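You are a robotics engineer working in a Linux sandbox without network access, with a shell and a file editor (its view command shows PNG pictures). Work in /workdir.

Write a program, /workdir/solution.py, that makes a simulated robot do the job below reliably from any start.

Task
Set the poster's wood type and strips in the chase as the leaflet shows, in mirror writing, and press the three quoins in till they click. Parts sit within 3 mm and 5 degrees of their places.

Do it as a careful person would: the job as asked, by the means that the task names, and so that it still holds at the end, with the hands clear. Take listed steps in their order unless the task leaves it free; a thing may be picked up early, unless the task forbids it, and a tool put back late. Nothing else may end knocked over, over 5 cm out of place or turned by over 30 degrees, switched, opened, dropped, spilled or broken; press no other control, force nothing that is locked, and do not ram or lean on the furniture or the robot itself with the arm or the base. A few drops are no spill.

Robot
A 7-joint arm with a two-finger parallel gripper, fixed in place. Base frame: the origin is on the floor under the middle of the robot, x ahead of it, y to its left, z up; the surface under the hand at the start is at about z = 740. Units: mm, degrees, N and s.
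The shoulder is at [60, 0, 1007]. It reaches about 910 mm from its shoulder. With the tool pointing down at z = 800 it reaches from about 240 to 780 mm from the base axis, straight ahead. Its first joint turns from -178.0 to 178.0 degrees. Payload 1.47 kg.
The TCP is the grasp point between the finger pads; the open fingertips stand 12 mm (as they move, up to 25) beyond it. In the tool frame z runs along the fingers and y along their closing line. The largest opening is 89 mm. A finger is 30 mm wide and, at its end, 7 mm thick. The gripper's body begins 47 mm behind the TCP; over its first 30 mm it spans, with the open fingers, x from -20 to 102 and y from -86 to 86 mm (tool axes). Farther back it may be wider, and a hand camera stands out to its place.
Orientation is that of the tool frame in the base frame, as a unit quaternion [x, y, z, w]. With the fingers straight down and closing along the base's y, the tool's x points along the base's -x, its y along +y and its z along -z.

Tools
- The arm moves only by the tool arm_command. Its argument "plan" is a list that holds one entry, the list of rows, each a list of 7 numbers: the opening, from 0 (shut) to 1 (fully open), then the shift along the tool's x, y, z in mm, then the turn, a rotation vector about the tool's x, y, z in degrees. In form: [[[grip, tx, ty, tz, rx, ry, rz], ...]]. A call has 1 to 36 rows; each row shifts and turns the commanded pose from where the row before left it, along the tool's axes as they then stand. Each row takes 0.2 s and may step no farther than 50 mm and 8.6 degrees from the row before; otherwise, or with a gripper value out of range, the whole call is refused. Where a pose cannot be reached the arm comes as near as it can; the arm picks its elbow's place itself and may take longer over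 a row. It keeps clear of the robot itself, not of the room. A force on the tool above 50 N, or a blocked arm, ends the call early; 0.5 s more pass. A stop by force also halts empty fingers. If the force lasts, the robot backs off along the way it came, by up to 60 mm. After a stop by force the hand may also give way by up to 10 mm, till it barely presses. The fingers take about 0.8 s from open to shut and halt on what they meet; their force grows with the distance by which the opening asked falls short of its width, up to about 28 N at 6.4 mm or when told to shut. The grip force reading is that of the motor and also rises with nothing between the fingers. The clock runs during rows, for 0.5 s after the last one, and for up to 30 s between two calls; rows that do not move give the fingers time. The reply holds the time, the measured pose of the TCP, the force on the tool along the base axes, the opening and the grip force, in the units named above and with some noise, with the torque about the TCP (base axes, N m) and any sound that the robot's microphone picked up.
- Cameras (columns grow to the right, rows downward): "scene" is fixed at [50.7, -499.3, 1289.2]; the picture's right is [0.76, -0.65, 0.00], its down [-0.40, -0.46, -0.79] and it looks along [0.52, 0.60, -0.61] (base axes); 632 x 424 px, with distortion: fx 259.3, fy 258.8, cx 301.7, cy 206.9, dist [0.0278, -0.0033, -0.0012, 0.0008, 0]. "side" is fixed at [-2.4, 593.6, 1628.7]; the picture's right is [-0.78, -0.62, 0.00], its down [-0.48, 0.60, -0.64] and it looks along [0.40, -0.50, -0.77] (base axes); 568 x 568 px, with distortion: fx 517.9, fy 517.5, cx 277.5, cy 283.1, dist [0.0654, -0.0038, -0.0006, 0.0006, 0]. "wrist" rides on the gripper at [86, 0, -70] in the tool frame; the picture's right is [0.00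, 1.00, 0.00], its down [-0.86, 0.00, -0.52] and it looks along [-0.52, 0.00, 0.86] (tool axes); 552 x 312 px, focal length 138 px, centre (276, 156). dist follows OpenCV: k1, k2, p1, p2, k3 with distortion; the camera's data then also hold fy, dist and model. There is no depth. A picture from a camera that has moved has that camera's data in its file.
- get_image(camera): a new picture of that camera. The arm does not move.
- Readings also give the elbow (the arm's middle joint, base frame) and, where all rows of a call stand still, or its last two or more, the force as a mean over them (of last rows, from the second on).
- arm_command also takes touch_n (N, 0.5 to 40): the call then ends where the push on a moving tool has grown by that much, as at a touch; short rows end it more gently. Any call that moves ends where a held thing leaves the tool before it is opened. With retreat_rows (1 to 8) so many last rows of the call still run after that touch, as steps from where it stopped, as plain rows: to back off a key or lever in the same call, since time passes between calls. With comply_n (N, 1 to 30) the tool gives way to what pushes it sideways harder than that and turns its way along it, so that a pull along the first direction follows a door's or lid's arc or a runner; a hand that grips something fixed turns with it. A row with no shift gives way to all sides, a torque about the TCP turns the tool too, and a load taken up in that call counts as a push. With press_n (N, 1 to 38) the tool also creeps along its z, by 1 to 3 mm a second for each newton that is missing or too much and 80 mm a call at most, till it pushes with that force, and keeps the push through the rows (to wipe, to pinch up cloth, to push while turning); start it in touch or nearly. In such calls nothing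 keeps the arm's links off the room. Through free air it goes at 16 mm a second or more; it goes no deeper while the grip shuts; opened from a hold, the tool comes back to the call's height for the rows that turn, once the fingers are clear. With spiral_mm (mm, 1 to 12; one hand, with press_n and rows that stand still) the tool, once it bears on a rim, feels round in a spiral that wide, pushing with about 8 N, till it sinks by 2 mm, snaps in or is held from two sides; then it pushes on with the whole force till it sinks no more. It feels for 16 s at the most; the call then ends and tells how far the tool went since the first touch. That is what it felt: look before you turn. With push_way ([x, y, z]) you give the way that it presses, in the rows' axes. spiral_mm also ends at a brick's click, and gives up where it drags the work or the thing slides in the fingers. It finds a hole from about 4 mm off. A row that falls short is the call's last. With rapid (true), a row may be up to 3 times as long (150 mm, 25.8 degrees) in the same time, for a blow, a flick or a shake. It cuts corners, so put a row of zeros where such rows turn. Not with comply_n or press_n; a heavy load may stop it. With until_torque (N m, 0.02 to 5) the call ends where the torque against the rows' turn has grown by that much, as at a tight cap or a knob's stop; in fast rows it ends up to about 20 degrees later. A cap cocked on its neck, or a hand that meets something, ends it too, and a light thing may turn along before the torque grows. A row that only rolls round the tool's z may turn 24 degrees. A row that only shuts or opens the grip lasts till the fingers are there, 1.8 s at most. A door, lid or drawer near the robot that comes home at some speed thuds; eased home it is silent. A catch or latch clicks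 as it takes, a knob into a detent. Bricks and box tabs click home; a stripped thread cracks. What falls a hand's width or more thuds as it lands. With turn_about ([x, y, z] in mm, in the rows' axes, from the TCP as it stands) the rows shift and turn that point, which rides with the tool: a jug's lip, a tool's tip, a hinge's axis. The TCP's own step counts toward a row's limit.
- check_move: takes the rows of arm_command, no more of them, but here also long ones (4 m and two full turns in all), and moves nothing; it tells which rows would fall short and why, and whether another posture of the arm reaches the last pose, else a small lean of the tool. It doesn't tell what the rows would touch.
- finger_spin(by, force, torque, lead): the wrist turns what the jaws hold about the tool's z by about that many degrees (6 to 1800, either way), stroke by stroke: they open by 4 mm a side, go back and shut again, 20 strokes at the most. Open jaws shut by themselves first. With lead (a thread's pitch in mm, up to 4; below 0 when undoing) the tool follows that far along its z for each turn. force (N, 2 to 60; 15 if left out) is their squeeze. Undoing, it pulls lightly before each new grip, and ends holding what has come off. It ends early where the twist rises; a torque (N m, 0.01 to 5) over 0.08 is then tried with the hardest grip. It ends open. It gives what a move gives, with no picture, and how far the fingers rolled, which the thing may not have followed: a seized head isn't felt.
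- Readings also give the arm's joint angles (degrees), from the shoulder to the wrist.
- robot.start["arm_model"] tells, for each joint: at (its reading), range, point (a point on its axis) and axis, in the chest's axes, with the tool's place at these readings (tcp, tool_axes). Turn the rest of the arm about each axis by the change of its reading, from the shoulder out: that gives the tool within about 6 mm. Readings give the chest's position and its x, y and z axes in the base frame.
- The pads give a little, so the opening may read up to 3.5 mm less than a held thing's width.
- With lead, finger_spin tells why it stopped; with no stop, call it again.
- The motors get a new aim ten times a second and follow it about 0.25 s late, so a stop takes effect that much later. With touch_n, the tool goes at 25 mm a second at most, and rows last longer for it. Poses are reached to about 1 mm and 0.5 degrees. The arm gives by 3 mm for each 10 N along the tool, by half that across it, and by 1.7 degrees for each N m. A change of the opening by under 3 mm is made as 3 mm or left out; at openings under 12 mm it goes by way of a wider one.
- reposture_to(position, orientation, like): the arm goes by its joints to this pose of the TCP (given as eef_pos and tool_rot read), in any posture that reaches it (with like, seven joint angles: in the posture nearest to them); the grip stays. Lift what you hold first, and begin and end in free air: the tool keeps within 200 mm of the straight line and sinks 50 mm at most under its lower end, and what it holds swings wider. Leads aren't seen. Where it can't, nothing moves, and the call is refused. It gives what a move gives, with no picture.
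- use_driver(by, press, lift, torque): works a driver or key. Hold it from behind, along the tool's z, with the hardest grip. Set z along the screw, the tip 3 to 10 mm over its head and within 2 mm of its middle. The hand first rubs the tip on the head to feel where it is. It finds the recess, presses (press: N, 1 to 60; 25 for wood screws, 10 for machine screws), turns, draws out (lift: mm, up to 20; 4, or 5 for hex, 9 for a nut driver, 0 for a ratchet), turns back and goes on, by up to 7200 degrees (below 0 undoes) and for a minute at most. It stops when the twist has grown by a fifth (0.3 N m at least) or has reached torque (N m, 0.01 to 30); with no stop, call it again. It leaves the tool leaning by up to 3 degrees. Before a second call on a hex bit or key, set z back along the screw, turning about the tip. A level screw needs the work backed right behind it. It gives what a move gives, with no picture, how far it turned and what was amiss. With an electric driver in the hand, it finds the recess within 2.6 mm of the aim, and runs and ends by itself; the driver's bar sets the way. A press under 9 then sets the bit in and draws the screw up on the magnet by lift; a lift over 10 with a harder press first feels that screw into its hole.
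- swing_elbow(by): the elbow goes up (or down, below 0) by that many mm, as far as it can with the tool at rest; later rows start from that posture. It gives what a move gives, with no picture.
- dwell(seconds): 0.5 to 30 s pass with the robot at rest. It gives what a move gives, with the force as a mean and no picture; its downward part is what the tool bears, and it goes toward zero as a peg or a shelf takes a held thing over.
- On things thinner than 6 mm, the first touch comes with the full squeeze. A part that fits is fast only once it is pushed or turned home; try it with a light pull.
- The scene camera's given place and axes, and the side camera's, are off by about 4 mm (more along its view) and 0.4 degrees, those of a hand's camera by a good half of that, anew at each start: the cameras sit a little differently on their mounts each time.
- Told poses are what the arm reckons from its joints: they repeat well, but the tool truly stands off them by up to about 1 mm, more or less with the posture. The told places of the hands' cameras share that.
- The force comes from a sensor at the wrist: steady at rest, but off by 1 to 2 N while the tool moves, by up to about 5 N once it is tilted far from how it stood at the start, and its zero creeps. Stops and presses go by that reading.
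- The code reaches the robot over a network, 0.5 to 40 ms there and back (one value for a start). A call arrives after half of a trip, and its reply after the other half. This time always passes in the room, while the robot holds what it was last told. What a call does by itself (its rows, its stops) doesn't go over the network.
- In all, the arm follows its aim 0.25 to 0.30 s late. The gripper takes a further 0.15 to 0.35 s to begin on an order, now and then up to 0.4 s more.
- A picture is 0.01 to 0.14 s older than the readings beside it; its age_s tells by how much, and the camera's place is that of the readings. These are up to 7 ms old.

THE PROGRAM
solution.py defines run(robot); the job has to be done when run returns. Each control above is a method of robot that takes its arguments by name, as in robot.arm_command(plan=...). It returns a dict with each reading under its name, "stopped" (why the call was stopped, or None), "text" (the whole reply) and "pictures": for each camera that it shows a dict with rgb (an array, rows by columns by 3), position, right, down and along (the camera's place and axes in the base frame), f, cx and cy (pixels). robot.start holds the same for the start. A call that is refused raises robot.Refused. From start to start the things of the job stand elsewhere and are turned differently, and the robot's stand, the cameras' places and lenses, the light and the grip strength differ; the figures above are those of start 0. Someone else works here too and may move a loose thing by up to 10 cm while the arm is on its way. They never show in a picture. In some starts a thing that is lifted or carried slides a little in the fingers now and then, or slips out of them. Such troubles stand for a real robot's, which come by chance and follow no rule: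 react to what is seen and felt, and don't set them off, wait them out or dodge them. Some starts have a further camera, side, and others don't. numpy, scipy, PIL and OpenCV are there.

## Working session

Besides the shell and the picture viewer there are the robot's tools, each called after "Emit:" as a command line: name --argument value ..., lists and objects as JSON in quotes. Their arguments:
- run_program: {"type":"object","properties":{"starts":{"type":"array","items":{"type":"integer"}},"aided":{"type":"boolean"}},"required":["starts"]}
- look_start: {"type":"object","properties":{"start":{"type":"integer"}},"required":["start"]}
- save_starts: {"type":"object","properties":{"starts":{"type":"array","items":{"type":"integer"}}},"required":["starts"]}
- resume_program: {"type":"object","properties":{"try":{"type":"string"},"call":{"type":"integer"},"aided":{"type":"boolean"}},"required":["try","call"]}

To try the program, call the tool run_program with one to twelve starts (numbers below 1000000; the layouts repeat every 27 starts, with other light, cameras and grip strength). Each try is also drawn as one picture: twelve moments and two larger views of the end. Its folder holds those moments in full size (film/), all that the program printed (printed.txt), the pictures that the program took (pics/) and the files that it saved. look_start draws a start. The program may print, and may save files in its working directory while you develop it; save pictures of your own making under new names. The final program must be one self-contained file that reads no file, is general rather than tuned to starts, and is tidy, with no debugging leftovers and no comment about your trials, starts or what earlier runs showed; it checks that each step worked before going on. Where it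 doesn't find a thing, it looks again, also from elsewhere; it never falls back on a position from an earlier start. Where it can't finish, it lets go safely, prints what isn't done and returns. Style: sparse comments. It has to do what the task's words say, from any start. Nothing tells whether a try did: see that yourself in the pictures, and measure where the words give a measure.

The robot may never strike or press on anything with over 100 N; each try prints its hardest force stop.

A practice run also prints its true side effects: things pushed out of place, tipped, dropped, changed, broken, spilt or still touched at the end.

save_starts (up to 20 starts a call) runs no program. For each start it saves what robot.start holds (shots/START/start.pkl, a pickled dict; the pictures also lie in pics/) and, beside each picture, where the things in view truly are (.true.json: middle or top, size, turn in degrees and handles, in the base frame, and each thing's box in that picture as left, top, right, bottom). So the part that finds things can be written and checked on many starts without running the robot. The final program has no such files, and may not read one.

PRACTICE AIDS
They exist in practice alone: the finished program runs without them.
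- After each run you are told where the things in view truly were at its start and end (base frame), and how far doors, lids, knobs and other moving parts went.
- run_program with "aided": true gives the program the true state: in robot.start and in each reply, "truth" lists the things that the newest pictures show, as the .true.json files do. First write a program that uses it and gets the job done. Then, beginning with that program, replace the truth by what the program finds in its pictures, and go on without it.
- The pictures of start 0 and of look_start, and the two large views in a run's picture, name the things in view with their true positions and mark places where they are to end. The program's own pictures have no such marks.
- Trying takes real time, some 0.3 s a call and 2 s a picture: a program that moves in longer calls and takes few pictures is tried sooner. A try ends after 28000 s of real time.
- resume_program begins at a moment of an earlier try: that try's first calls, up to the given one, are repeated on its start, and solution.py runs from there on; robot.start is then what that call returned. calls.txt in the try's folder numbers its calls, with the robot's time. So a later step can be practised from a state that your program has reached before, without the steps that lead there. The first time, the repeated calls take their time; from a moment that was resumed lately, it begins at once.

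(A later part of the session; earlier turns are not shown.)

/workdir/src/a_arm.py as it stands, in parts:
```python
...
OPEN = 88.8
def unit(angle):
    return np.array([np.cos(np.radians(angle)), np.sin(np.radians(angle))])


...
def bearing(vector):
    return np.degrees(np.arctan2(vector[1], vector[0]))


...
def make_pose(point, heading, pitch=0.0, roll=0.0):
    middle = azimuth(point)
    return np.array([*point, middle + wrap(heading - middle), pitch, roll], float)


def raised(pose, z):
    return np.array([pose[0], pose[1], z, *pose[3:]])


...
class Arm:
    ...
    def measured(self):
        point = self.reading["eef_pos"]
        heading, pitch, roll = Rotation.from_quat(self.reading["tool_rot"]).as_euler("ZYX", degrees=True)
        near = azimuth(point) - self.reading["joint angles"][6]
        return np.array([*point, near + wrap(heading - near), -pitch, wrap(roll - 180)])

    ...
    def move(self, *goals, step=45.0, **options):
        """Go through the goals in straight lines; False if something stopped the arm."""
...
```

Emit:
run_program --starts '[0]' --aided true

```text
start 0: the program ran to its end; ended at 57 s after 44 calls; force stops 0; side effects: none; picture: runs/010_start0/film.png
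truly, at the start (base frame, mm): poster chase middle [433.0, 14.0, 750.0], turned 161.0 degrees; poster letter o block middle [569.0, 279.0, 756.0], turned 48.0 degrees; poster letter p block middle [408.0, 326.0, 756.0], turned -90.0 degrees; poster letter e block middle [403.0, 252.0, 756.0], turned 85.0 degrees; poster letter n block middle [346.0, 429.0, 756.0], turned -35.0 degrees; hare cut block middle [487.0, 396.0, 756.0], turned -96.0 degrees; poster letter s block middle [414.0, 417.0, 756.0], turned 158.0 degrees; poster letter t block middle [338.0, 347.0, 756.0], turned 96.0 degrees; poster letter u block middle [482.0, 321.0, 756.0], turned -97.0 degrees; poster letter d block middle [477.0, 247.0, 756.0], turned -90.0 degrees; poster letter i block middle [329.0, 231.0, 756.0], turned 178.0 degrees; poster letter o block middle [668.0, 294.0, 752.0], turned -7.0 degrees; long furniture strip middle [686.0, -318.0, 748.0], turned 90.0 degrees; long furniture strip middle [419.0, -299.0, 752.0], turned -96.0 degrees; dark furniture strip middle [544.0, -315.0, 752.0], turned -98.0 degrees; dark furniture strip middle [371.0, -293.0, 752.0], turned -98.0 degrees
truly, at the end (base frame, mm): poster chase middle [430.0, 3.0, 750.0], turned 161.0 degrees; poster letter o block middle [569.0, 279.0, 756.0], turned 48.0 degrees; poster letter p block middle [408.0, 326.0, 756.0], turned -90.0 degrees; poster letter e block middle [403.0, 252.0, 756.0], turned 85.0 degrees; poster letter n block middle [346.0, 429.0, 756.0], turned -35.0 degrees; hare cut block middle [487.0, 396.0, 756.0], turned -96.0 degrees; poster letter s block middle [414.0, 417.0, 756.0], turned 158.0 degrees; poster letter t block middle [338.0, 347.0, 756.0], turned 96.0 degrees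; poster letter u block middle [482.0, 321.0, 756.0], turned -97.0 degrees; poster letter d block middle [477.0, 247.0, 756.0], turned -90.0 degrees; poster letter i block middle [329.0, 231.0, 756.0], turned 178.0 degrees; poster letter o block middle [668.0, 294.0, 752.0], turned -7.0 degrees; long furniture strip middle [686.0, -318.0, 748.0], turned 90.0 degrees; long furniture strip middle [419.0, -299.0, 752.0], turned -96.0 degrees; dark furniture strip middle [544.0, -315.0, 752.0], turned -98.0 degrees; dark furniture strip middle [371.0, -293.0, 752.0], turned -98.0 degrees
[ -0.23  -0.1  776.4 ] [-0.13  0.38  0.2 ] 0.0
floor [  0.4   -0.09 769.5 ] [0.22 0.29 0.2 ] stopped in row 16: the force on the tool changed by as much as was asked; the commanded pose now lies on the row's line, as far along as the tool got
face [ -0.56  64.06 772.9 ] [-0.19 -0.06  0.  ] -359.9571168995369 stopped in row 4: the force on the tool changed by as much as was asked; the commanded pose now lies on the row's line, as far along as the tool got
face [  0.26  64.45 776.4 ] [-0.03 -0.22  0.  ] -360.0704957435918 stopped in row 4: the force on the tool changed by as much as was asked; the commanded pose now lies on the row's line, as far along as the tool got
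face [ -0.75  71.08 783.3 ] [-0.25 -0.51 -0.1 ] -360.0698532121104 stopped in row 21: the force on the tool changed by as much as was asked; the commanded pose now lies on the row's line, as far along as the tool got
edge [-92.7  29.4 772. ] [ 0.54 -0.03 -0.5 ] stopped in row 20: the force on the tool changed by as much as was asked; the commanded pose now lies on the row's line, as far along as the tool got
edge [-92.77  30.53 783.6 ] [ 0.44  0.57 -0.3 ] stopped in row 18: the force on the tool changed by as much as was asked; the commanded pose now lies on the row's line, as far along as the tool got
67.0 [  0.29  64.35 774.9 ] [ 0.37 -5.69 -0.5 ] None
67.5 [  0.26  64.45 774.9 ] [ 2.02 -6.81  0.4 ] None
68.0 [ -0.07  66.03 775.3 ] [ 0.58 -5.4   0.1 ] None
68.5 [ -0.07  66.03 775.3 ] [ 0.65 -5.28  0.2 ] None
69.0 [  0.01  67.32 775.2 ] [-0.02 -4.87  0.1 ] None
69.5 [  0.01  67.32 775.2 ] [-0.21 -4.94 -0.5 ] None
70.0 [  0.32  67.96 775.4 ] [-0.18 -5.35 -0.3 ] None
70.5 [  0.32  67.96 775.4 ] [-0.11 -5.22 -0.3 ] None
71.0 [ -0.23  69.25 775.5 ] [ 0.78 -5.65 -0.1 ] None
71.5 [ -0.23  69.25 775.5 ] [ 0.62 -5.81 -0.1 ] None
72.0 [ -0.23  69.25 775.5 ] [ 0.65 -5.59 -0.1 ] None
72.5 [ -0.13  69.28 775.5 ] [ 0.57 -7.21  1.5 ] None
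73.0 [ -0.13  69.28 775.5 ] [ 0.47 -7.24  1.3 ] None
73.5 [ -0.66  71.11 775.5 ] [ 0.68 -5.69  1.3 ] None
74.0 [ -0.66  71.11 775.5 ] [ 0.84 -5.84  1.3 ] None
74.5 [ -0.44  72.03 775.3 ] [ 0.2  -5.22 -0.6 ] None
75.0 [ -0.42  72.89 775.7 ] [ 0.23 -4.99  0.2 ] None
75.5 [ -0.3   73.46 775.7 ] [ 1.41 -5.33  1.9 ] None
76.0 [ -0.3   73.46 775.7 ] [ 1.31 -5.36  2.  ] None
76.5 [ -0.3   73.46 775.8 ] [ 0.82 -7.33  1.6 ] None
77.0 [ -0.3   73.46 775.8 ] [ 0.79 -7.24  1.5 ] None
77.5 [ -0.57  75.48 775.4 ] [ 0.24 -5.94  1.6 ] None
```

```bash
cd /workdir
cat > src/x2.py <<'EOF'

import pickle
def run(robot):
    np.set_printoptions(precision=2,suppress=True,linewidth=200)
    a=Arm(robot); C=np.array([434.65,12.98]); yaw=161.07; U=unit(yaw); V=unit(yaw+90); pics=[]
    def snap(tag):
        p=dict(robot.get_image(camera='wrist')['pictures']['wrist']); p.update(tag=tag,w=a.width,pose=a.measured()); pics.append(p)
    def at(u,v,z,h): return make_pose([*(C+U*u+V*v),z],h)
    def loc():
        p=np.array(a.reading['eef_pos']); return np.array([(p[:2]-C)@U,(p[:2]-C)@V,p[2]])
    h=yaw+180
    a.opening=OPEN
    a.move(make_pose([400,13,900],0,28),make_pose([400,13,900],0,28)); snap('cal')
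    for hh,z in ((h-90,870),(h,840),(h+90,870),(h+180,840)):
        a.move(at(0,0,z,hh),at(0,0,z,hh)); snap('cal')
    a.move(at(0,0,850,h))
    T=[('o',569,279,48),('p',408,326,-90),('e',403,252,85),('n',346,429,-35),('h',487,396,-96),('s',414,417,158),('t',338,347,96),('u',482,321,-97),('d',477,247,-90),('i',329,231,178)]
    for hh in (-60,120):
        for n,x,y,t in T:
            p=make_pose([*(np.array([x,y])-unit(hh)*76),786],hh); a.move(raised(a.pose,800),raised(p,800),p,p); snap(n)
    a.move(raised(a.pose,850))
    for n,x,y,t in (('rule',464,-307,83),('reglet',502,-310,83),('long',420,-300,84),('dark',372,-294,82),('q1',323,-283,82),('q3',302,-366,-50)):
        for z,o in ((786,30),(830,0)):
            p=make_pose([*(np.array([x,y])-unit(t)*(o+45*(n[0]=='q'))),z],t); a.move(raised(p,830),p,p); snap(n)
    pickle.dump(pics,open('p.pkl','wb'))
    a.opening=0
    a.move(raised(a.pose,850),at(0,0,850,h))
    def touch(name,u,v,du,dv,z,hh,n):
        a.move(at(u,v,z,hh),at(u,v,z,hh)); a.move(at(u+du*n,v+dv*n,z,hh),step=.3,touch_n=1.5); print(name,loc(),bool(a.reading['stopped'])); a.move(at(u,v,z,hh))
    for hh in (h,h+180):
        a.move(raised(a.pose,800),at(0,0,800,hh),at(0,0,782,hh))
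        touch('head',0,66,0,1,782.5,hh,10); touch('foot',-10,-66,0,-1,782.5,hh,10); touch('left',-88,0,-1,0,781,hh,10); touch('right',88,10,1,0,781,hh,10)
    for z in (784,781,779.5,778,776,774,771.5):
        touch('prof',0,57 if z<779 else 62,0,1,z,h+180,14)
    a.move(at(0,30,850,h+180))
EOF
cat src/a_arm.py src/x2.py > solution.py
```

```text
(no output)
```

Emit:
run_program --starts '[0]'

```text
start 0: the program ran to its end; ended at 230 s after 131 calls; force stops 0; side effects: none; picture: runs/011_start0/film.png
truly, at the start (base frame, mm): poster chase middle [433.0, 14.0, 750.0], turned 161.0 degrees; poster letter o block middle [569.0, 279.0, 756.0], turned 48.0 degrees; poster letter p block middle [408.0, 326.0, 756.0], turned -90.0 degrees; poster letter e block middle [403.0, 252.0, 756.0], turned 85.0 degrees; poster letter n block middle [346.0, 429.0, 756.0], turned -35.0 degrees; hare cut block middle [487.0, 396.0, 756.0], turned -96.0 degrees; poster letter s block middle [414.0, 417.0, 756.0], turned 158.0 degrees; poster letter t block middle [338.0, 347.0, 756.0], turned 96.0 degrees; poster letter u block middle [482.0, 321.0, 756.0], turned -97.0 degrees; poster letter d block middle [477.0, 247.0, 756.0], turned -90.0 degrees; poster letter i block middle [329.0, 231.0, 756.0], turned 178.0 degrees; poster letter o block middle [668.0, 294.0, 752.0], turned -7.0 degrees; long furniture strip middle [686.0, -318.0, 748.0], turned 90.0 degrees; long furniture strip middle [419.0, -299.0, 752.0], turned -96.0 degrees; dark furniture strip middle [544.0, -315.0, 752.0], turned -98.0 degrees; dark furniture strip middle [371.0, -293.0, 752.0], turned -98.0 degrees
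truly, at the end (base frame, mm): poster chase middle [433.0, 14.0, 750.0], turned 161.0 degrees; poster letter o block middle [569.0, 279.0, 756.0], turned 48.0 degrees; poster letter p block middle [408.0, 326.0, 756.0], turned -90.0 degrees; poster letter e block middle [403.0, 252.0, 756.0], turned 85.0 degrees; poster letter n block middle [346.0, 429.0, 756.0], turned -35.0 degrees; hare cut block middle [487.0, 396.0, 756.0], turned -96.0 degrees; poster letter s block middle [414.0, 417.0, 756.0], turned 158.0 degrees; poster letter t block middle [338.0, 347.0, 756.0], turned 96.0 degrees; poster letter u block middle [482.0, 321.0, 756.0], turned -97.0 degrees; poster letter d block middle [477.0, 247.0, 756.0], turned -90.0 degrees; poster letter i block middle [329.0, 231.0, 756.0], turned 178.0 degrees; poster letter o block middle [668.0, 294.0, 752.0], turned -7.0 degrees; long furniture strip middle [686.0, -318.0, 748.0], turned 90.0 degrees; long furniture strip middle [419.0, -299.0, 752.0], turned -96.0 degrees; dark furniture strip middle [544.0, -315.0, 752.0], turned -98.0 degrees; dark furniture strip middle [371.0, -293.0, 752.0], turned -98.0 degrees
head [  0.33  70.71 781.7 ] True
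foot [-10.28 -73.74 782.7 ] True
left [-93.11   0.08 780.1 ] True
right [ 94.56   9.26 780.7 ] True
head [ -0.49  70.64 783.8 ] True
foot [ -9.24 -73.39 781.7 ] True
left [-92.6   -0.17 781.5 ] True
right [ 94.39  10.36 781.8 ] True
prof [ -0.05  70.9  783.5 ] True
prof [  0.3   70.49 780.7 ] True
prof [ -0.53  71.05 779.6 ] True
prof [  0.52  70.46 778.4 ] True
prof [ -0.06  64.45 775.9 ] True
prof [ -0.09  64.22 773.6 ] True
prof [ -0.06  64.13 771.7 ] True
```

```bash
cd /workdir
cat > src/b_view.py <<'EOF'


class View:
    """A wrist picture. The mount is the camera's offset from its told place (mm, degrees)."""

    def __init__(self, picture, opening, mount):
        self.rgb = picture["rgb"].astype(np.float32)
        self.told = np.array(picture["position"], float)
        self.told_axes = Rotation.from_matrix(np.transpose([picture[k] for k in ("right", "down", "along")]))
        self.focal = picture["f"]
        self.middle = np.array([picture["cx"], picture["cy"]]) - 0.5
        self.set_mount(mount)
        rows, columns = np.indices(self.rgb.shape[:2])
        aside, below = np.abs(columns - self.middle[0]), rows - self.middle[1]
        fingers = (below > 7) & (aside > 0.55 * opening - 6) & (aside < 0.72 * opening + 16 + 0.75 * below)
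        self.clear = ~fingers & (below < 88) & (rows > 1) & (aside < self.middle[0] - 2)
        self.channels = {}

    def set_mount(self, mount):
        self.position = self.told + self.told_axes.apply(mount[:3])
        self.axes = (self.told_axes * Rotation.from_rotvec(mount[3:], degrees=True)).as_matrix()

    def project(self, points):
        local = (points - self.position) @ self.axes
        return self.focal * local[..., :2] / np.maximum(local[..., 2:], 1.0) + self.middle

    def sees(self, points):
        pixels = self.project(points)
        return map_coordinates(self.clear, [pixels[..., 1], pixels[..., 0]], order=0)

    def channel(self, weights):
        if weights not in self.channels:
            self.channels[weights] = gaussian_filter(self.rgb @ np.float32(weights), 0.5)
        return self.channels[weights]

    def ortho(self, points):
        """The picture's colours at a grid of points, and where they are valid."""
        pixels = self.project(points).astype(np.float32)
        return cv2.remap(self.rgb, pixels, None, cv2.INTER_LINEAR), self.sees(points)


def to_world(place, points):
    """Points of a thing at place (x, y, z, yaw) in the base frame."""
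    return Rotation.from_euler("z", place[3], degrees=True).apply(np.reshape(points, (-1, 3))).reshape(
        np.shape(points)) + place[:3]


def to_local(place, points):
    return to_world([0, 0, 0, -place[3]], np.asarray(points) - place[:3])


def grid(place, half_x, half_y, cell):
    xs, ys = (np.arange(-round(half / cell), round(half / cell) + 1) * cell for half in (half_x, half_y))
    return to_world(place, np.dstack([*np.meshgrid(xs, ys), np.zeros((len(ys), len(xs)))]))


def rectangle(length, width, x=0.0, y=0.0):
    return np.array([[-1, -1], [1, -1], [1, 1], [-1, 1]]) * [length / 2, width / 2] + [x, y]


class Outline:
    """Sample points along a counter-clockwise polygon whose inside is brighter in the given channel.

    Where the camera looks at its side wall, the edge seen lies `wall` lower (None: not used).
    """

    def __init__(self, polygon, z, weights, wall=0.0, spacing=2.0, margin=1.0):
        points, normals = [], []
        for a, b in zip(polygon, np.roll(polygon, -1, 0)):
            length = np.linalg.norm(b - a)
            along, inner = (b - a) / length, max(length - 2 * margin, 0)
            count = int(inner / spacing) + 1
            for t in (np.arange(count) + 0.5) / count - 0.5:
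                points.append([*((a + b) / 2 + along * t * inner), z])
                normals.append([along[1], -along[0], 0])
        self.points, self.normals = np.array(points), np.array(normals)
        self.weights, self.wall = weights, wall

    def search(self, view, place, reach):
        """Model points, the pixels where their edges show, the edges' normals, and how many were in sight."""
        points, normals = self.points.copy(), self.normals
        eye = to_local(place, view.position) - points
        facing = (eye * normals).sum(1) / eye[:, 2]
        points[facing > 0, 2] -= self.wall or 0
        world = to_world(place, points)
        keep = view.sees(world) & ((self.wall is not None) | (facing < 0.04))
        points, normals, world = points[keep], normals[keep], world[keep]
        pixels = view.project(world)
        along = view.project(to_world(place, points + 0.1 * np.cross([0, 0, 1], normals))) - pixels
        across = along[:, ::-1] * [-1, 1] / np.linalg.norm(along, axis=1)[:, None]
        offsets = np.arange(-reach - 0.5, reach + 0.51, 0.5)
        line = pixels[:, None] + offsets[:, None] * across[:, None]
        image = view.channel(self.weights)
        inside, outside = (map_coordinates(image, np.moveaxis(line + s * across[:, None], 2, 0)[::-1],
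                                           order=1, mode="nearest") for s in (-0.6, 0.6))
        drop = inside - outside
        best = 1 + drop[:, 1:-1].argmax(1)
        before, peak, after = (drop[np.arange(len(best)), best + k] for k in (-1, 0, 1))
        shift = offsets[best] + 0.25 * (before - after) / np.minimum(before - 2 * peak + after, -1e-6)
        good = (peak > 4) & (peak >= before) & (peak >= after)
        return points[good], (pixels + shift[:, None] * across)[good], across[good], len(points)


def fit(views, outlines, place, reaches, free=(0, 1, 3), mount=None):
    """Fit a thing's place, and the mount if given, to edges. Returns both and the share of edges that agree."""
    place, free = np.array(place, float), list(free)
    x = np.r_[place[free], [] if mount is None else mount]

    def apply(x):
        place[free] = x[:len(free)]
        for view in views if mount is not None else ():
            view.set_mount(x[len(free):])

    def misses(x):
        apply(x)
        gaps = [((view.project(to_world(place, points)) - pixels) * across).sum(1)
                for view, points, pixels, across in found]
        return np.concatenate(gaps + [0.02 * (x - begin)])

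    for reach in reaches:
        apply(x)
        found, expected, begin = [], 0, x
        for view in views:
            *edges, counts = zip(*(outline.search(view, place, reach) for outline in outlines))
            found.append((view, *map(np.concatenate, edges)))
            expected += sum(counts)
        x = least_squares(misses, x, loss="soft_l1", f_scale=0.3, max_nfev=12).x
    agreeing = np.sum(np.abs(misses(x)[:-len(x)]) < 0.7)
    return place, x[len(free):], agreeing / max(expected, 12)
EOF
cat > lib.py <<'EOF'
import pickle,glob,sys,time
from PIL import Image
for _f in sorted(glob.glob('/workdir/src/[a-h]_*.py')): exec(compile(open(_f).read(),_f,'exec'))
np.set_printoptions(precision=2,suppress=True,linewidth=200)
def save(ims,name='v/a.png',cols=1):
    ims=[np.clip(i,0,255).astype(np.uint8) for i in ims]; ims=[np.dstack([i]*3) if i.ndim==2 else i for i in ims]
    h=max(i.shape[0] for i in ims); w=max(i.shape[1] for i in ims); W=np.zeros((h*(-(-len(ims)//cols)),w*cols,3),np.uint8)
    for k,i in enumerate(ims): W[h*(k//cols):h*(k//cols)+i.shape[0],w*(k%cols):w*(k%cols)+i.shape[1]]=i
    Image.fromarray(W).save(name)
EOF
cat > t1.py <<'EOF'
from lib import *
P=pickle.load(open('runs/011_start0/p.pkl','rb')); m=np.array([0.75,0.54,-6.81,-0.17,-0.22,0.08])
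V=[View(p,p['w'],m) for p in P[:5]]
G=(-.5,1,-.5); D=(-.33,-.33,-.33)
marks=[Outline(rectangle(4.2,58.5,115.9,10.2),0,G)]+[Outline(rectangle(44.2,4.2,u,-86.2),0,G) for u in(-55.9,36.4)]
outer=[Outline(rectangle(245,185),0,D,None,6,8)]
pl=[434.65,12.98,761,161.07]
for name,o in (('marks',marks),('outer',outer),('both',marks+outer)):
    t=time.time(); p,mm,q=fit(V,o,pl,(4,3,2,2),mount=m); print(name,p,mm,q,time.time()-t)
    for v in V: print('   ',fit([v],o,p,(2,2))[::2])
ims=[]
for v in V[:4]:
    im=cv2.resize(v.rgb*(0.6+0.4*v.clear[...,None]),None,fx=1.5,fy=1.5)[:400]
    for o in marks+outer:
        a,b,c,n=o.search(v,p,2)
        for q in b: cv2.circle(im,tuple(((q+.5)*1.5-.5).round().astype(int)),1,(255,0,0),-1)
    ims.append(im)
save(ims,cols=2)
EOF
python t1.py
```

```text
marks [434.46  12.37 761.   162.65] [-0.84  0.72 -6.53 -0.05  0.41 -1.45] 0.9133627019089574 0.06886935234069824
    (array([434.39,  12.43, 761.  , 162.52]), np.float64(1.0))
    (array([434.21,  12.24, 761.  , 162.53]), np.float64(0.9177215189873418))
    (array([434.84,  12.2 , 761.  , 162.73]), np.float64(1.0))
    (array([434.41,  12.38, 761.  , 162.66]), np.float64(0.9935064935064936))
    (array([434.45,  12.3 , 761.  , 162.62]), np.float64(0.9818181818181818))
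outer [434.55  12.66 761.   162.39] [-0.62  1.22 -6.62 -0.    0.29 -1.1 ] 0.9942965779467681 0.057822465896606445
    (array([434.34,  12.71, 761.  , 162.33]), np.float64(1.0))
    (array([434.49,  12.57, 761.  , 162.39]), np.float64(0.9722222222222222))
    (array([434.55,  12.57, 761.  , 162.49]), np.float64(1.0))
    (array([434.51,  12.73, 761.  , 162.4 ]), np.float64(0.9907407407407407))
    (array([434.63,  12.58, 761.  , 162.29]), np.float64(1.0))
both [434.52  12.5  761.   162.53] [-0.72  0.9  -6.64 -0.05  0.35 -1.29] 0.9635459817729909 0.06837677955627441
    (array([434.37,  12.55, 761.  , 162.48]), np.float64(1.0))
    (array([434.34,  12.46, 761.  , 162.54]), np.float64(0.9022556390977443))
    (array([434.66,  12.43, 761.  , 162.65]), np.float64(0.957345971563981))
    (array([434.38,  12.48, 761.  , 162.48]), np.float64(0.9770992366412213))
    (array([434.55,  12.51, 761.  , 162.47]), np.float64(1.0))
```

View /workdir/v/a.png

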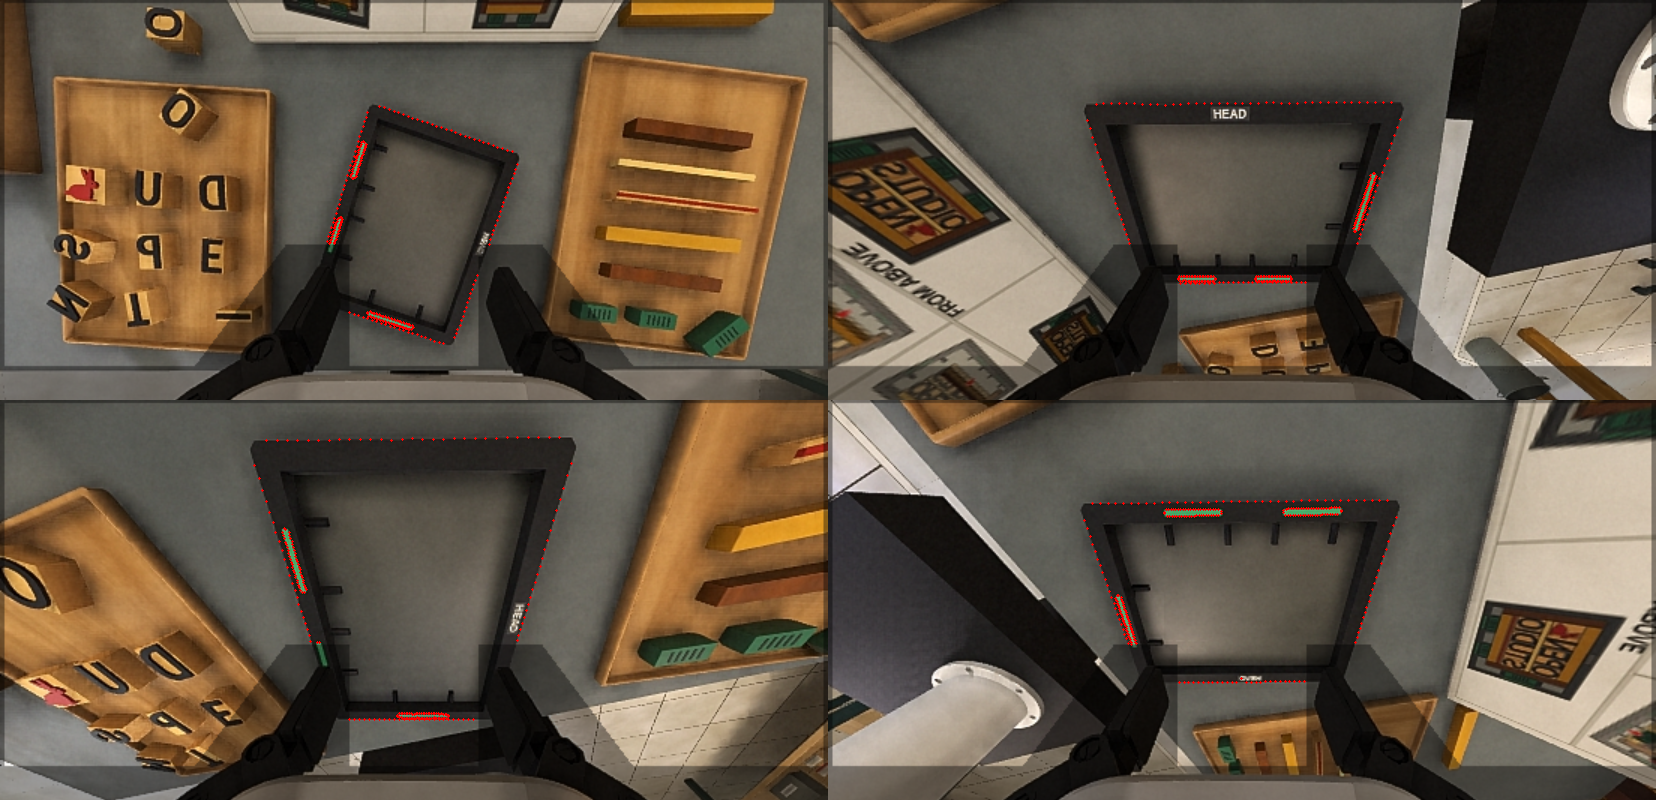

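```bash
cd /workdir && cat > t2.py <<'EOF'
from lib import *
P=pickle.load(open('runs/011_start0/p.pkl','rb')); m=np.array([0.75,0.54,-6.81,-0.17,-0.22,0.08])
Q=pickle.load(open('runs/005_start0/p.pkl','rb'))
V=[View(p,p['w'],m) for p in P[:5]]+[View(p,88.8,m) for p in Q[:9]]
G=(-.5,1,-.5); D=(-.33,-.33,-.33)
marks=[Outline(rectangle(4.2,58.5,115.9,10.2),0,G)]+[Outline(rectangle(44.2,4.2,u,-86.2),0,G) for u in(-55.9,36.4)]
outer=[Outline(rectangle(245,185),0,D,None,6,8)]
pl=[434.65,12.98,761,161.07]
for name,o in (('marks',marks),('outer',outer),('both',marks+outer)):
    t=time.time(); p,mm,q=fit(V,o,pl,(4,3,2,2),mount=m); print(name,p,mm,q,time.time()-t)
for v,pp in zip(V,P[:5]+Q[:9]): print('   ',to_local(p,v.position),fit([v],o,p,(2,2))[::2])
ims=[]
for i in (2,4,12,13):
  for z in (761,745):
    g=grid([p[0],p[1],z,p[3]],130,100,.25); im,ok=V[i].ortho(g); im=np.ascontiguousarray((255*(im/140)**.8)[::-1])
    for r in (rectangle(245,185),rectangle(217.6,157.8)): cv2.polylines(im,[((r+[130,100])*4).round().astype(np.int32)],True,(255,0,0))
    ims.append(np.vstack([im[:130],im[-170:]])[:,120:-100])
save(ims,cols=2)
EOF
python t2.py
```

```text
marks [434.65  12.82 761.   161.06] [ 0.92  0.52 -6.58 -0.12 -0.28  0.05] 0.8757467144563919 0.15941810607910156
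outer [434.62  12.96 761.   161.19] [ 0.87  0.7  -6.9  -0.15 -0.21  0.  ] 0.9109170305676856 0.1293165683746338
both [434.57  12.96 761.   161.1 ] [ 0.89  0.6  -6.84 -0.14 -0.24  0.05] 0.8767268862911796 0.15164494514465332
    [ -8.76  -1.05 247.47] (array([434.17,  13.68, 761.  , 161.11]), np.float64(0.9883720930232558))
    [ -0.24  89.25 184.87] (array([434.15,  12.58, 761.  , 161.08]), np.float64(0.9699248120300752))
    [-90.58   1.43 154.55] (array([434.72,  12.42, 761.  , 161.2 ]), np.float64(0.8625592417061612))
    [ -2.15 -88.37 185.07] (array([434.53,  12.49, 761.  , 161.02]), np.float64(0.9618320610687023))
    [ 87.53   0.01 154.88] (array([434.49,  12.61, 761.  , 161.04]), np.float64(1.0))
    [  0.88   0.92 195.83] (array([435.08,  12.23, 761.  , 161.07]), np.float64(1.0))
    [  1.27   3.33 124.97] (array([434.38,  13.1 , 761.  , 161.05]), np.float64(1.0))
    [-47.83 -36.32 109.27] (array([434.37,  12.87, 761.  , 161.11]), np.float64(0.9877300613496932))
    [ 51.91 -36.51 110.46] (array([434.46,  13.22, 761.  , 161.15]), np.float64(0.9887640449438202))
    [ 48.8  -29.52 109.78] (array([434.4 ,  13.57, 761.  , 161.15]), np.float64(1.0))
    [-52.42  32.9  109.35] (array([434.55,  13.08, 761.  , 161.06]), np.float64(0.8687782805429864))
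    [  0.21  -2.67 124.97] (array([434.92,  13.29, 761.  , 161.19]), np.float64(0.896))
    [ 50.43 -51.77 109.76] (array([434.9 ,  12.92, 761.  , 161.16]), np.float64(0.9210526315789473))
    [-50.11 -52.69 109.36] (array([434.58,  13.  , 761.  , 161.14]), np.float64(0.930635838150289))
```

View /workdir/v/a.png

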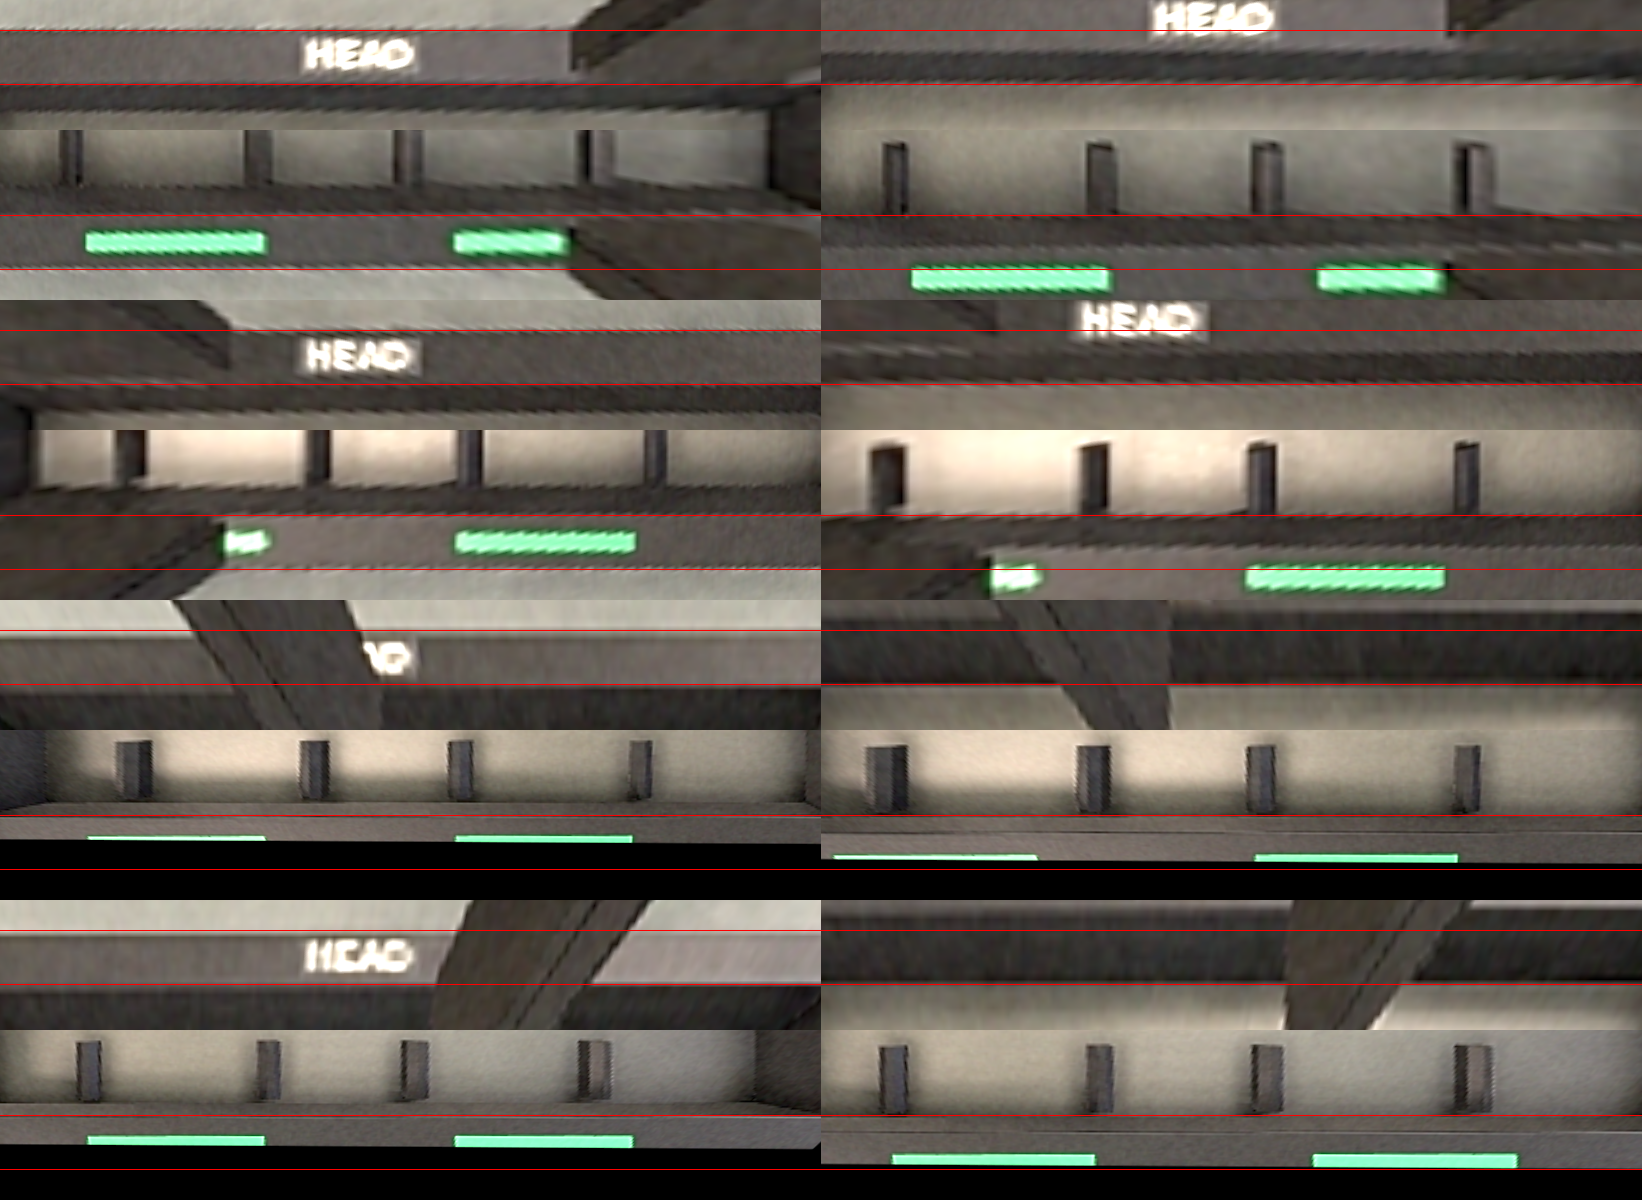

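```bash
cd /workdir && cat > t3.py <<'EOF'
from lib import *
P=pickle.load(open('runs/011_start0/p.pkl','rb')); m=np.array([0.89,0.6,-6.84,-0.14,-0.24,0.05])
T=[('o',569,279,48,32),('p',408,326,-90,28),('e',403,252,85,25),('n',346,429,-35,31),('h',487,396,-96,46),('s',414,417,158,28),('t',338,347,96,27),('u',482,321,-97,30),('d',477,247,-90,30),('i',329,231,178,14)]
ims=[]
for k in (0,1):
  for n,x,y,t,w in T:
    v=[View(p,88.8,m) for p in P if p['tag']==n][k]
    g=grid([x+1.3,y-.7,767,t],26,24,1/7); px=v.project(g).astype(np.float32); im=cv2.remap(v.rgb,px,None,cv2.INTER_CUBIC)[::-1].copy()
    cv2.polylines(im,[((rectangle(w,42)+[26,24])*7).round().astype(np.int32)],True,(0,255,255))
    ims.append(im)
save(ims[:5]+ims[10:15]+ims[5:10]+ims[15:],cols=5)
EOF
python t3.py
```

```text
(no output)
```

View /workdir/v/a.png

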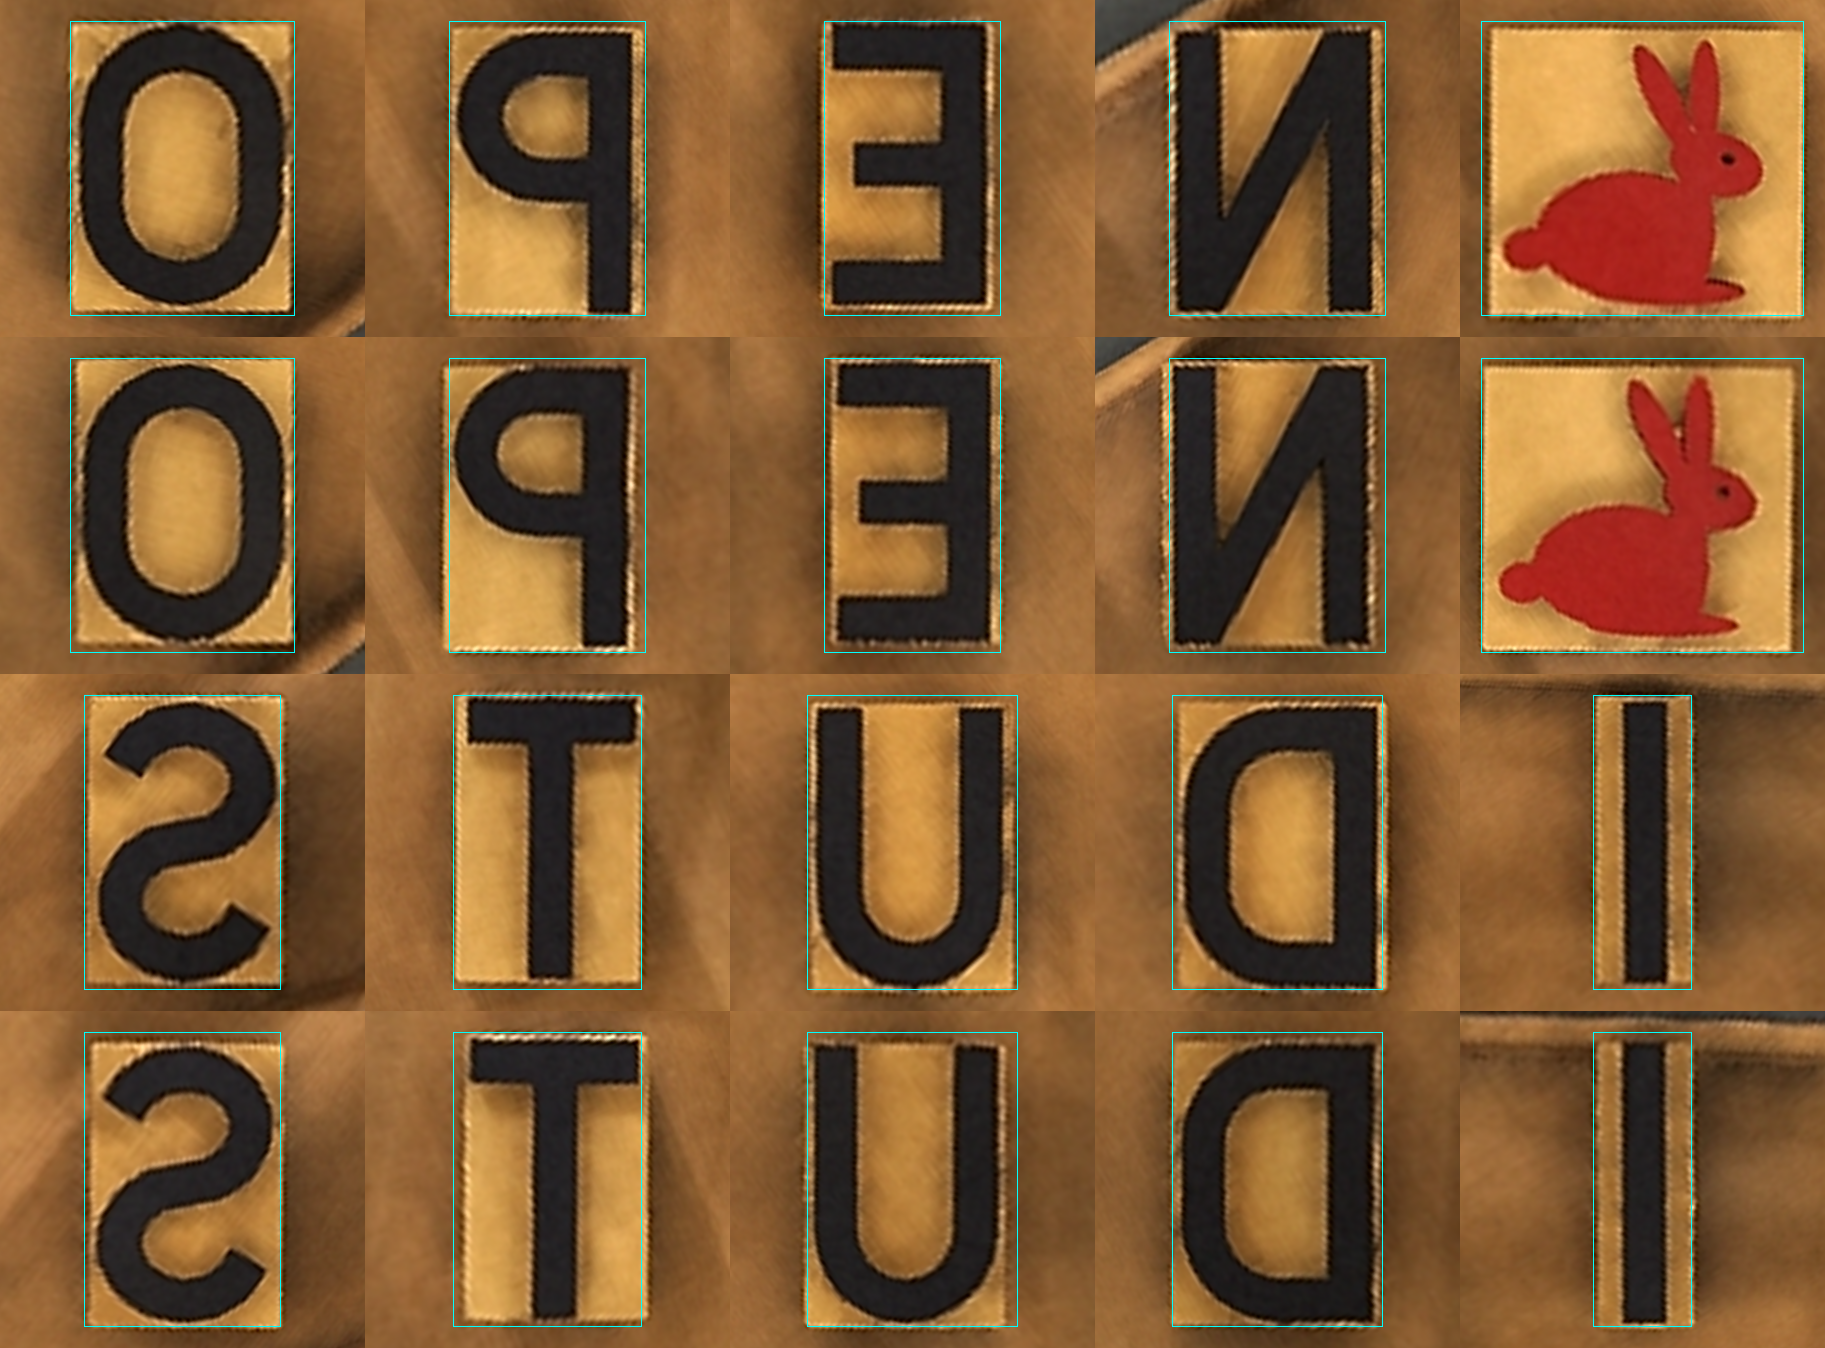

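```bash
cd /workdir && cat > src/c_parts.py <<'EOF'


STROKE = 6.2
INK, RED, GREEN, DARK = (0, -1, 0.6), (0.5, -1, 0.5), (-0.5, 1, -0.5), (-0.33, -0.33, -0.33)
YELLOW, PALE, BROWN = (0.2, 0.8, -1), (0, 1, 0), (0.3, -1, 0.7)


def oval(x, y, long, short, angle=0, begin=0, end=360):
    rim = unit(np.linspace(begin, end, 25)).T * [long, short]
    return rim @ np.array([unit(angle), unit(angle + 90)]) + [x, y]


def bar(x0, y0, x1, y1):
    ends, side = np.array([[x0, y0], [x1, y1]]), unit(bearing([x1 - x0, y1 - y0]) + 90) * STROKE / 2
    return np.vstack([ends + side, ends[::-1] - side])


def bow(x, y, radius, begin, end):
    outer, inner = radius + STROKE / 2, radius - STROKE / 2
    return np.vstack([oval(x, y, outer, outer, 0, begin, end), oval(x, y, inner, inner, 0, end, begin)])


def doubled(*pieces):
    return [*pieces, *(-piece for piece in pieces)]


# The faces as they lie in the chase: mirrored, with +y towards the head.
FACES = {
    "O": doubled(bow(0, 5.5, 11.4, 0, 180), bar(11.4, -5.6, 11.4, 5.6)),
    "P": [bar(9.4, -20, 9.4, 20), bar(-0.4, 16.9, 9, 16.9), bar(-0.4, -1.3, 9, -1.3), bow(-0.3, 7.8, 9.1, 90, 270)],
    "E": [bar(7.9, -20, 7.9, 20), bar(-11, 16.9, 8, 16.9), bar(-8, 0, 8, 0), bar(-11, -16.9, 8, -16.9)],
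    "N": doubled(bar(10.9, -20, 10.9, 20), np.array([[6.9, 20], [14, 20], [3.55, 0], [-3.55, 0]])),
    "S": doubled(bow(0, 7.6, 9.3, -78, 145), bar(-2, 1.5, 2, -1.5) * [1, 1]),
    "T": [bar(-12, 16.9, 12, 16.9), bar(0, -20, 0, 17)],
    "U": [bar(-10.4, -6.6, -10.4, 20), bar(10.4, -6.6, 10.4, 20), bow(0, -6.5, 10.4, 180, 360)],
    "D": [bar(10.4, -20, 10.4, 20), bar(0, 16.9, 10, 16.9), bar(0, -16.9, 10, -16.9), bar(-10.4, -6.5, -10.4, 6.5),
          bow(0.1, 6.4, 10.5, 90, 180), bow(0.1, -6.4, 10.5, 180, 270)],
    "I": [bar(0, -20, 0, 20)],
    "hare": [oval(-2.8, -9.1, 13, 9.4), oval(-17.1, -11, 3, 3), oval(11, 1, 6, 4.8, -20), oval(6.6, -7, 3.3, 10),
             oval(2.2, 11.2, 8, 2.3, 115), oval(8.2, 11.6, 7.3, 2.1, 88), oval(6.2, -17.3, 8, 1.8)],
}


def paint(polygons, half_x, half_y, cell):
    """Share of each cell of a grid that the polygons cover."""
    nx, ny = round(half_x / cell), round(half_y / cell)
    canvas = np.zeros((4 * (2 * ny + 1), 4 * (2 * nx + 1)), np.uint8)
    for polygon in polygons:
        corners = (polygon / cell + [nx, ny]) * 4 + 1.5
        cv2.fillPoly(canvas, [np.int32(np.round(corners * 16))], 255, shift=4)
    return cv2.resize(canvas, (2 * nx + 1, 2 * ny + 1), interpolation=cv2.INTER_AREA) / np.float32(255)


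def contours(polygons):
    found, _ = cv2.findContours(np.uint8(paint(polygons, 25, 25, 0.1) > 0.5), cv2.RETR_LIST, cv2.CHAIN_APPROX_NONE)
    return [cv2.approxPolyDP(c, 1.5, True)[::-1, 0] * 0.1 - 25 for c in found if len(c) > 60]
EOF
cat > t4.py <<'EOF'
from lib import *
P=pickle.load(open('runs/011_start0/p.pkl','rb')); m=np.array([0.89,0.6,-6.84,-0.14,-0.24,0.05])
T=[('o',569,279,48,32),('p',408,326,-90,28),('e',403,252,85,25),('n',346,429,-35,31),('h',487,396,-96,46),('s',414,417,158,28),('t',338,347,96,27),('u',482,321,-97,30),('d',477,247,-90,30),('i',329,231,178,14)]
ims=[]
for n,x,y,t,w in T:
    V=[View(p,88.8,m) for p in P if p['tag']==n]; N='hare' if n=='h' else n.upper(); cs=contours(FACES[N])
    o=[Outline(c,0,INK,2,1.5,.7) for c in cs]
    pl,_,q=fit(V,o,[x+1.3,y-.7,767,t],(4,3,2),(0,1,2,3)); print(N,pl-[x,y,0,t],round(q,2),*[fit([v],o,pl,(2,2),(0,1,2,3))[0]-pl for v in V])
    g=grid(pl,26,24,1/7); im=np.mean([cv2.remap(v.rgb,v.project(g).astype(np.float32),None,cv2.INTER_CUBIC) for v in V],0)
    cv2.polylines(im,[((c+[26,24])*7).round().astype(np.int32) for c in cs+[rectangle(w,42)]],True,(0,255,255))
    ims.append(im[::-1])
save(ims,cols=5)
save([p['rgb'][:250,100:452] for p in P[25:]],'v/b.png',cols=4)
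EOF
python t4.py
```

```text
O [  1.04  -0.4  766.72  -0.31] 0.98 [-0.19 -0.07  0.73  0.02] [ 0.18  0.01 -0.58  0.29]
P [  1.    -0.07 766.17  -0.11] 0.94 [-0.21 -0.23  1.06 -0.04] [ 0.18  0.26  0.46 -0.12]
E [  0.84  -0.69 766.32  -0.21] 0.94 [-0.15 -0.46  1.02  0.2 ] [0.1  0.21 0.2  0.12]
N [  0.56  -0.41 765.85   0.02] 0.93 [ 0.09 -0.34  1.38 -0.07] [-0.06  0.21  0.57 -0.14]
hare [  0.92  -0.76 765.79  -0.38] 0.62 [-0.34 -0.32  0.74  0.43] [ 0.36  0.17 -0.29  0.36]
S [  1.02  -0.21 767.33   1.68] 0.43 [-0.31 -0.38  0.68 -0.97] [ 0.23  0.3  -0.2  -1.  ]
T [  0.9    0.07 766.04  -0.36] 0.88 [-0.2  -0.29  1.34  0.05] [0.29 0.23 0.91 0.02]
U [  0.61   0.04 765.4   -0.13] 0.95 [-0.17 -0.13  0.82  0.15] [ 0.09  0.04 -0.38 -0.03]
D [  0.72  -0.97 766.98  -0.23] 0.75 [-0.06 -0.4   1.11  0.  ] [0.1  0.23 0.25 0.13]
I [  1.    -0.44 768.29   0.09] 0.96 [-0.12 -0.25 -0.69  0.04] [ 0.13  0.26 -0.77  0.06]
```

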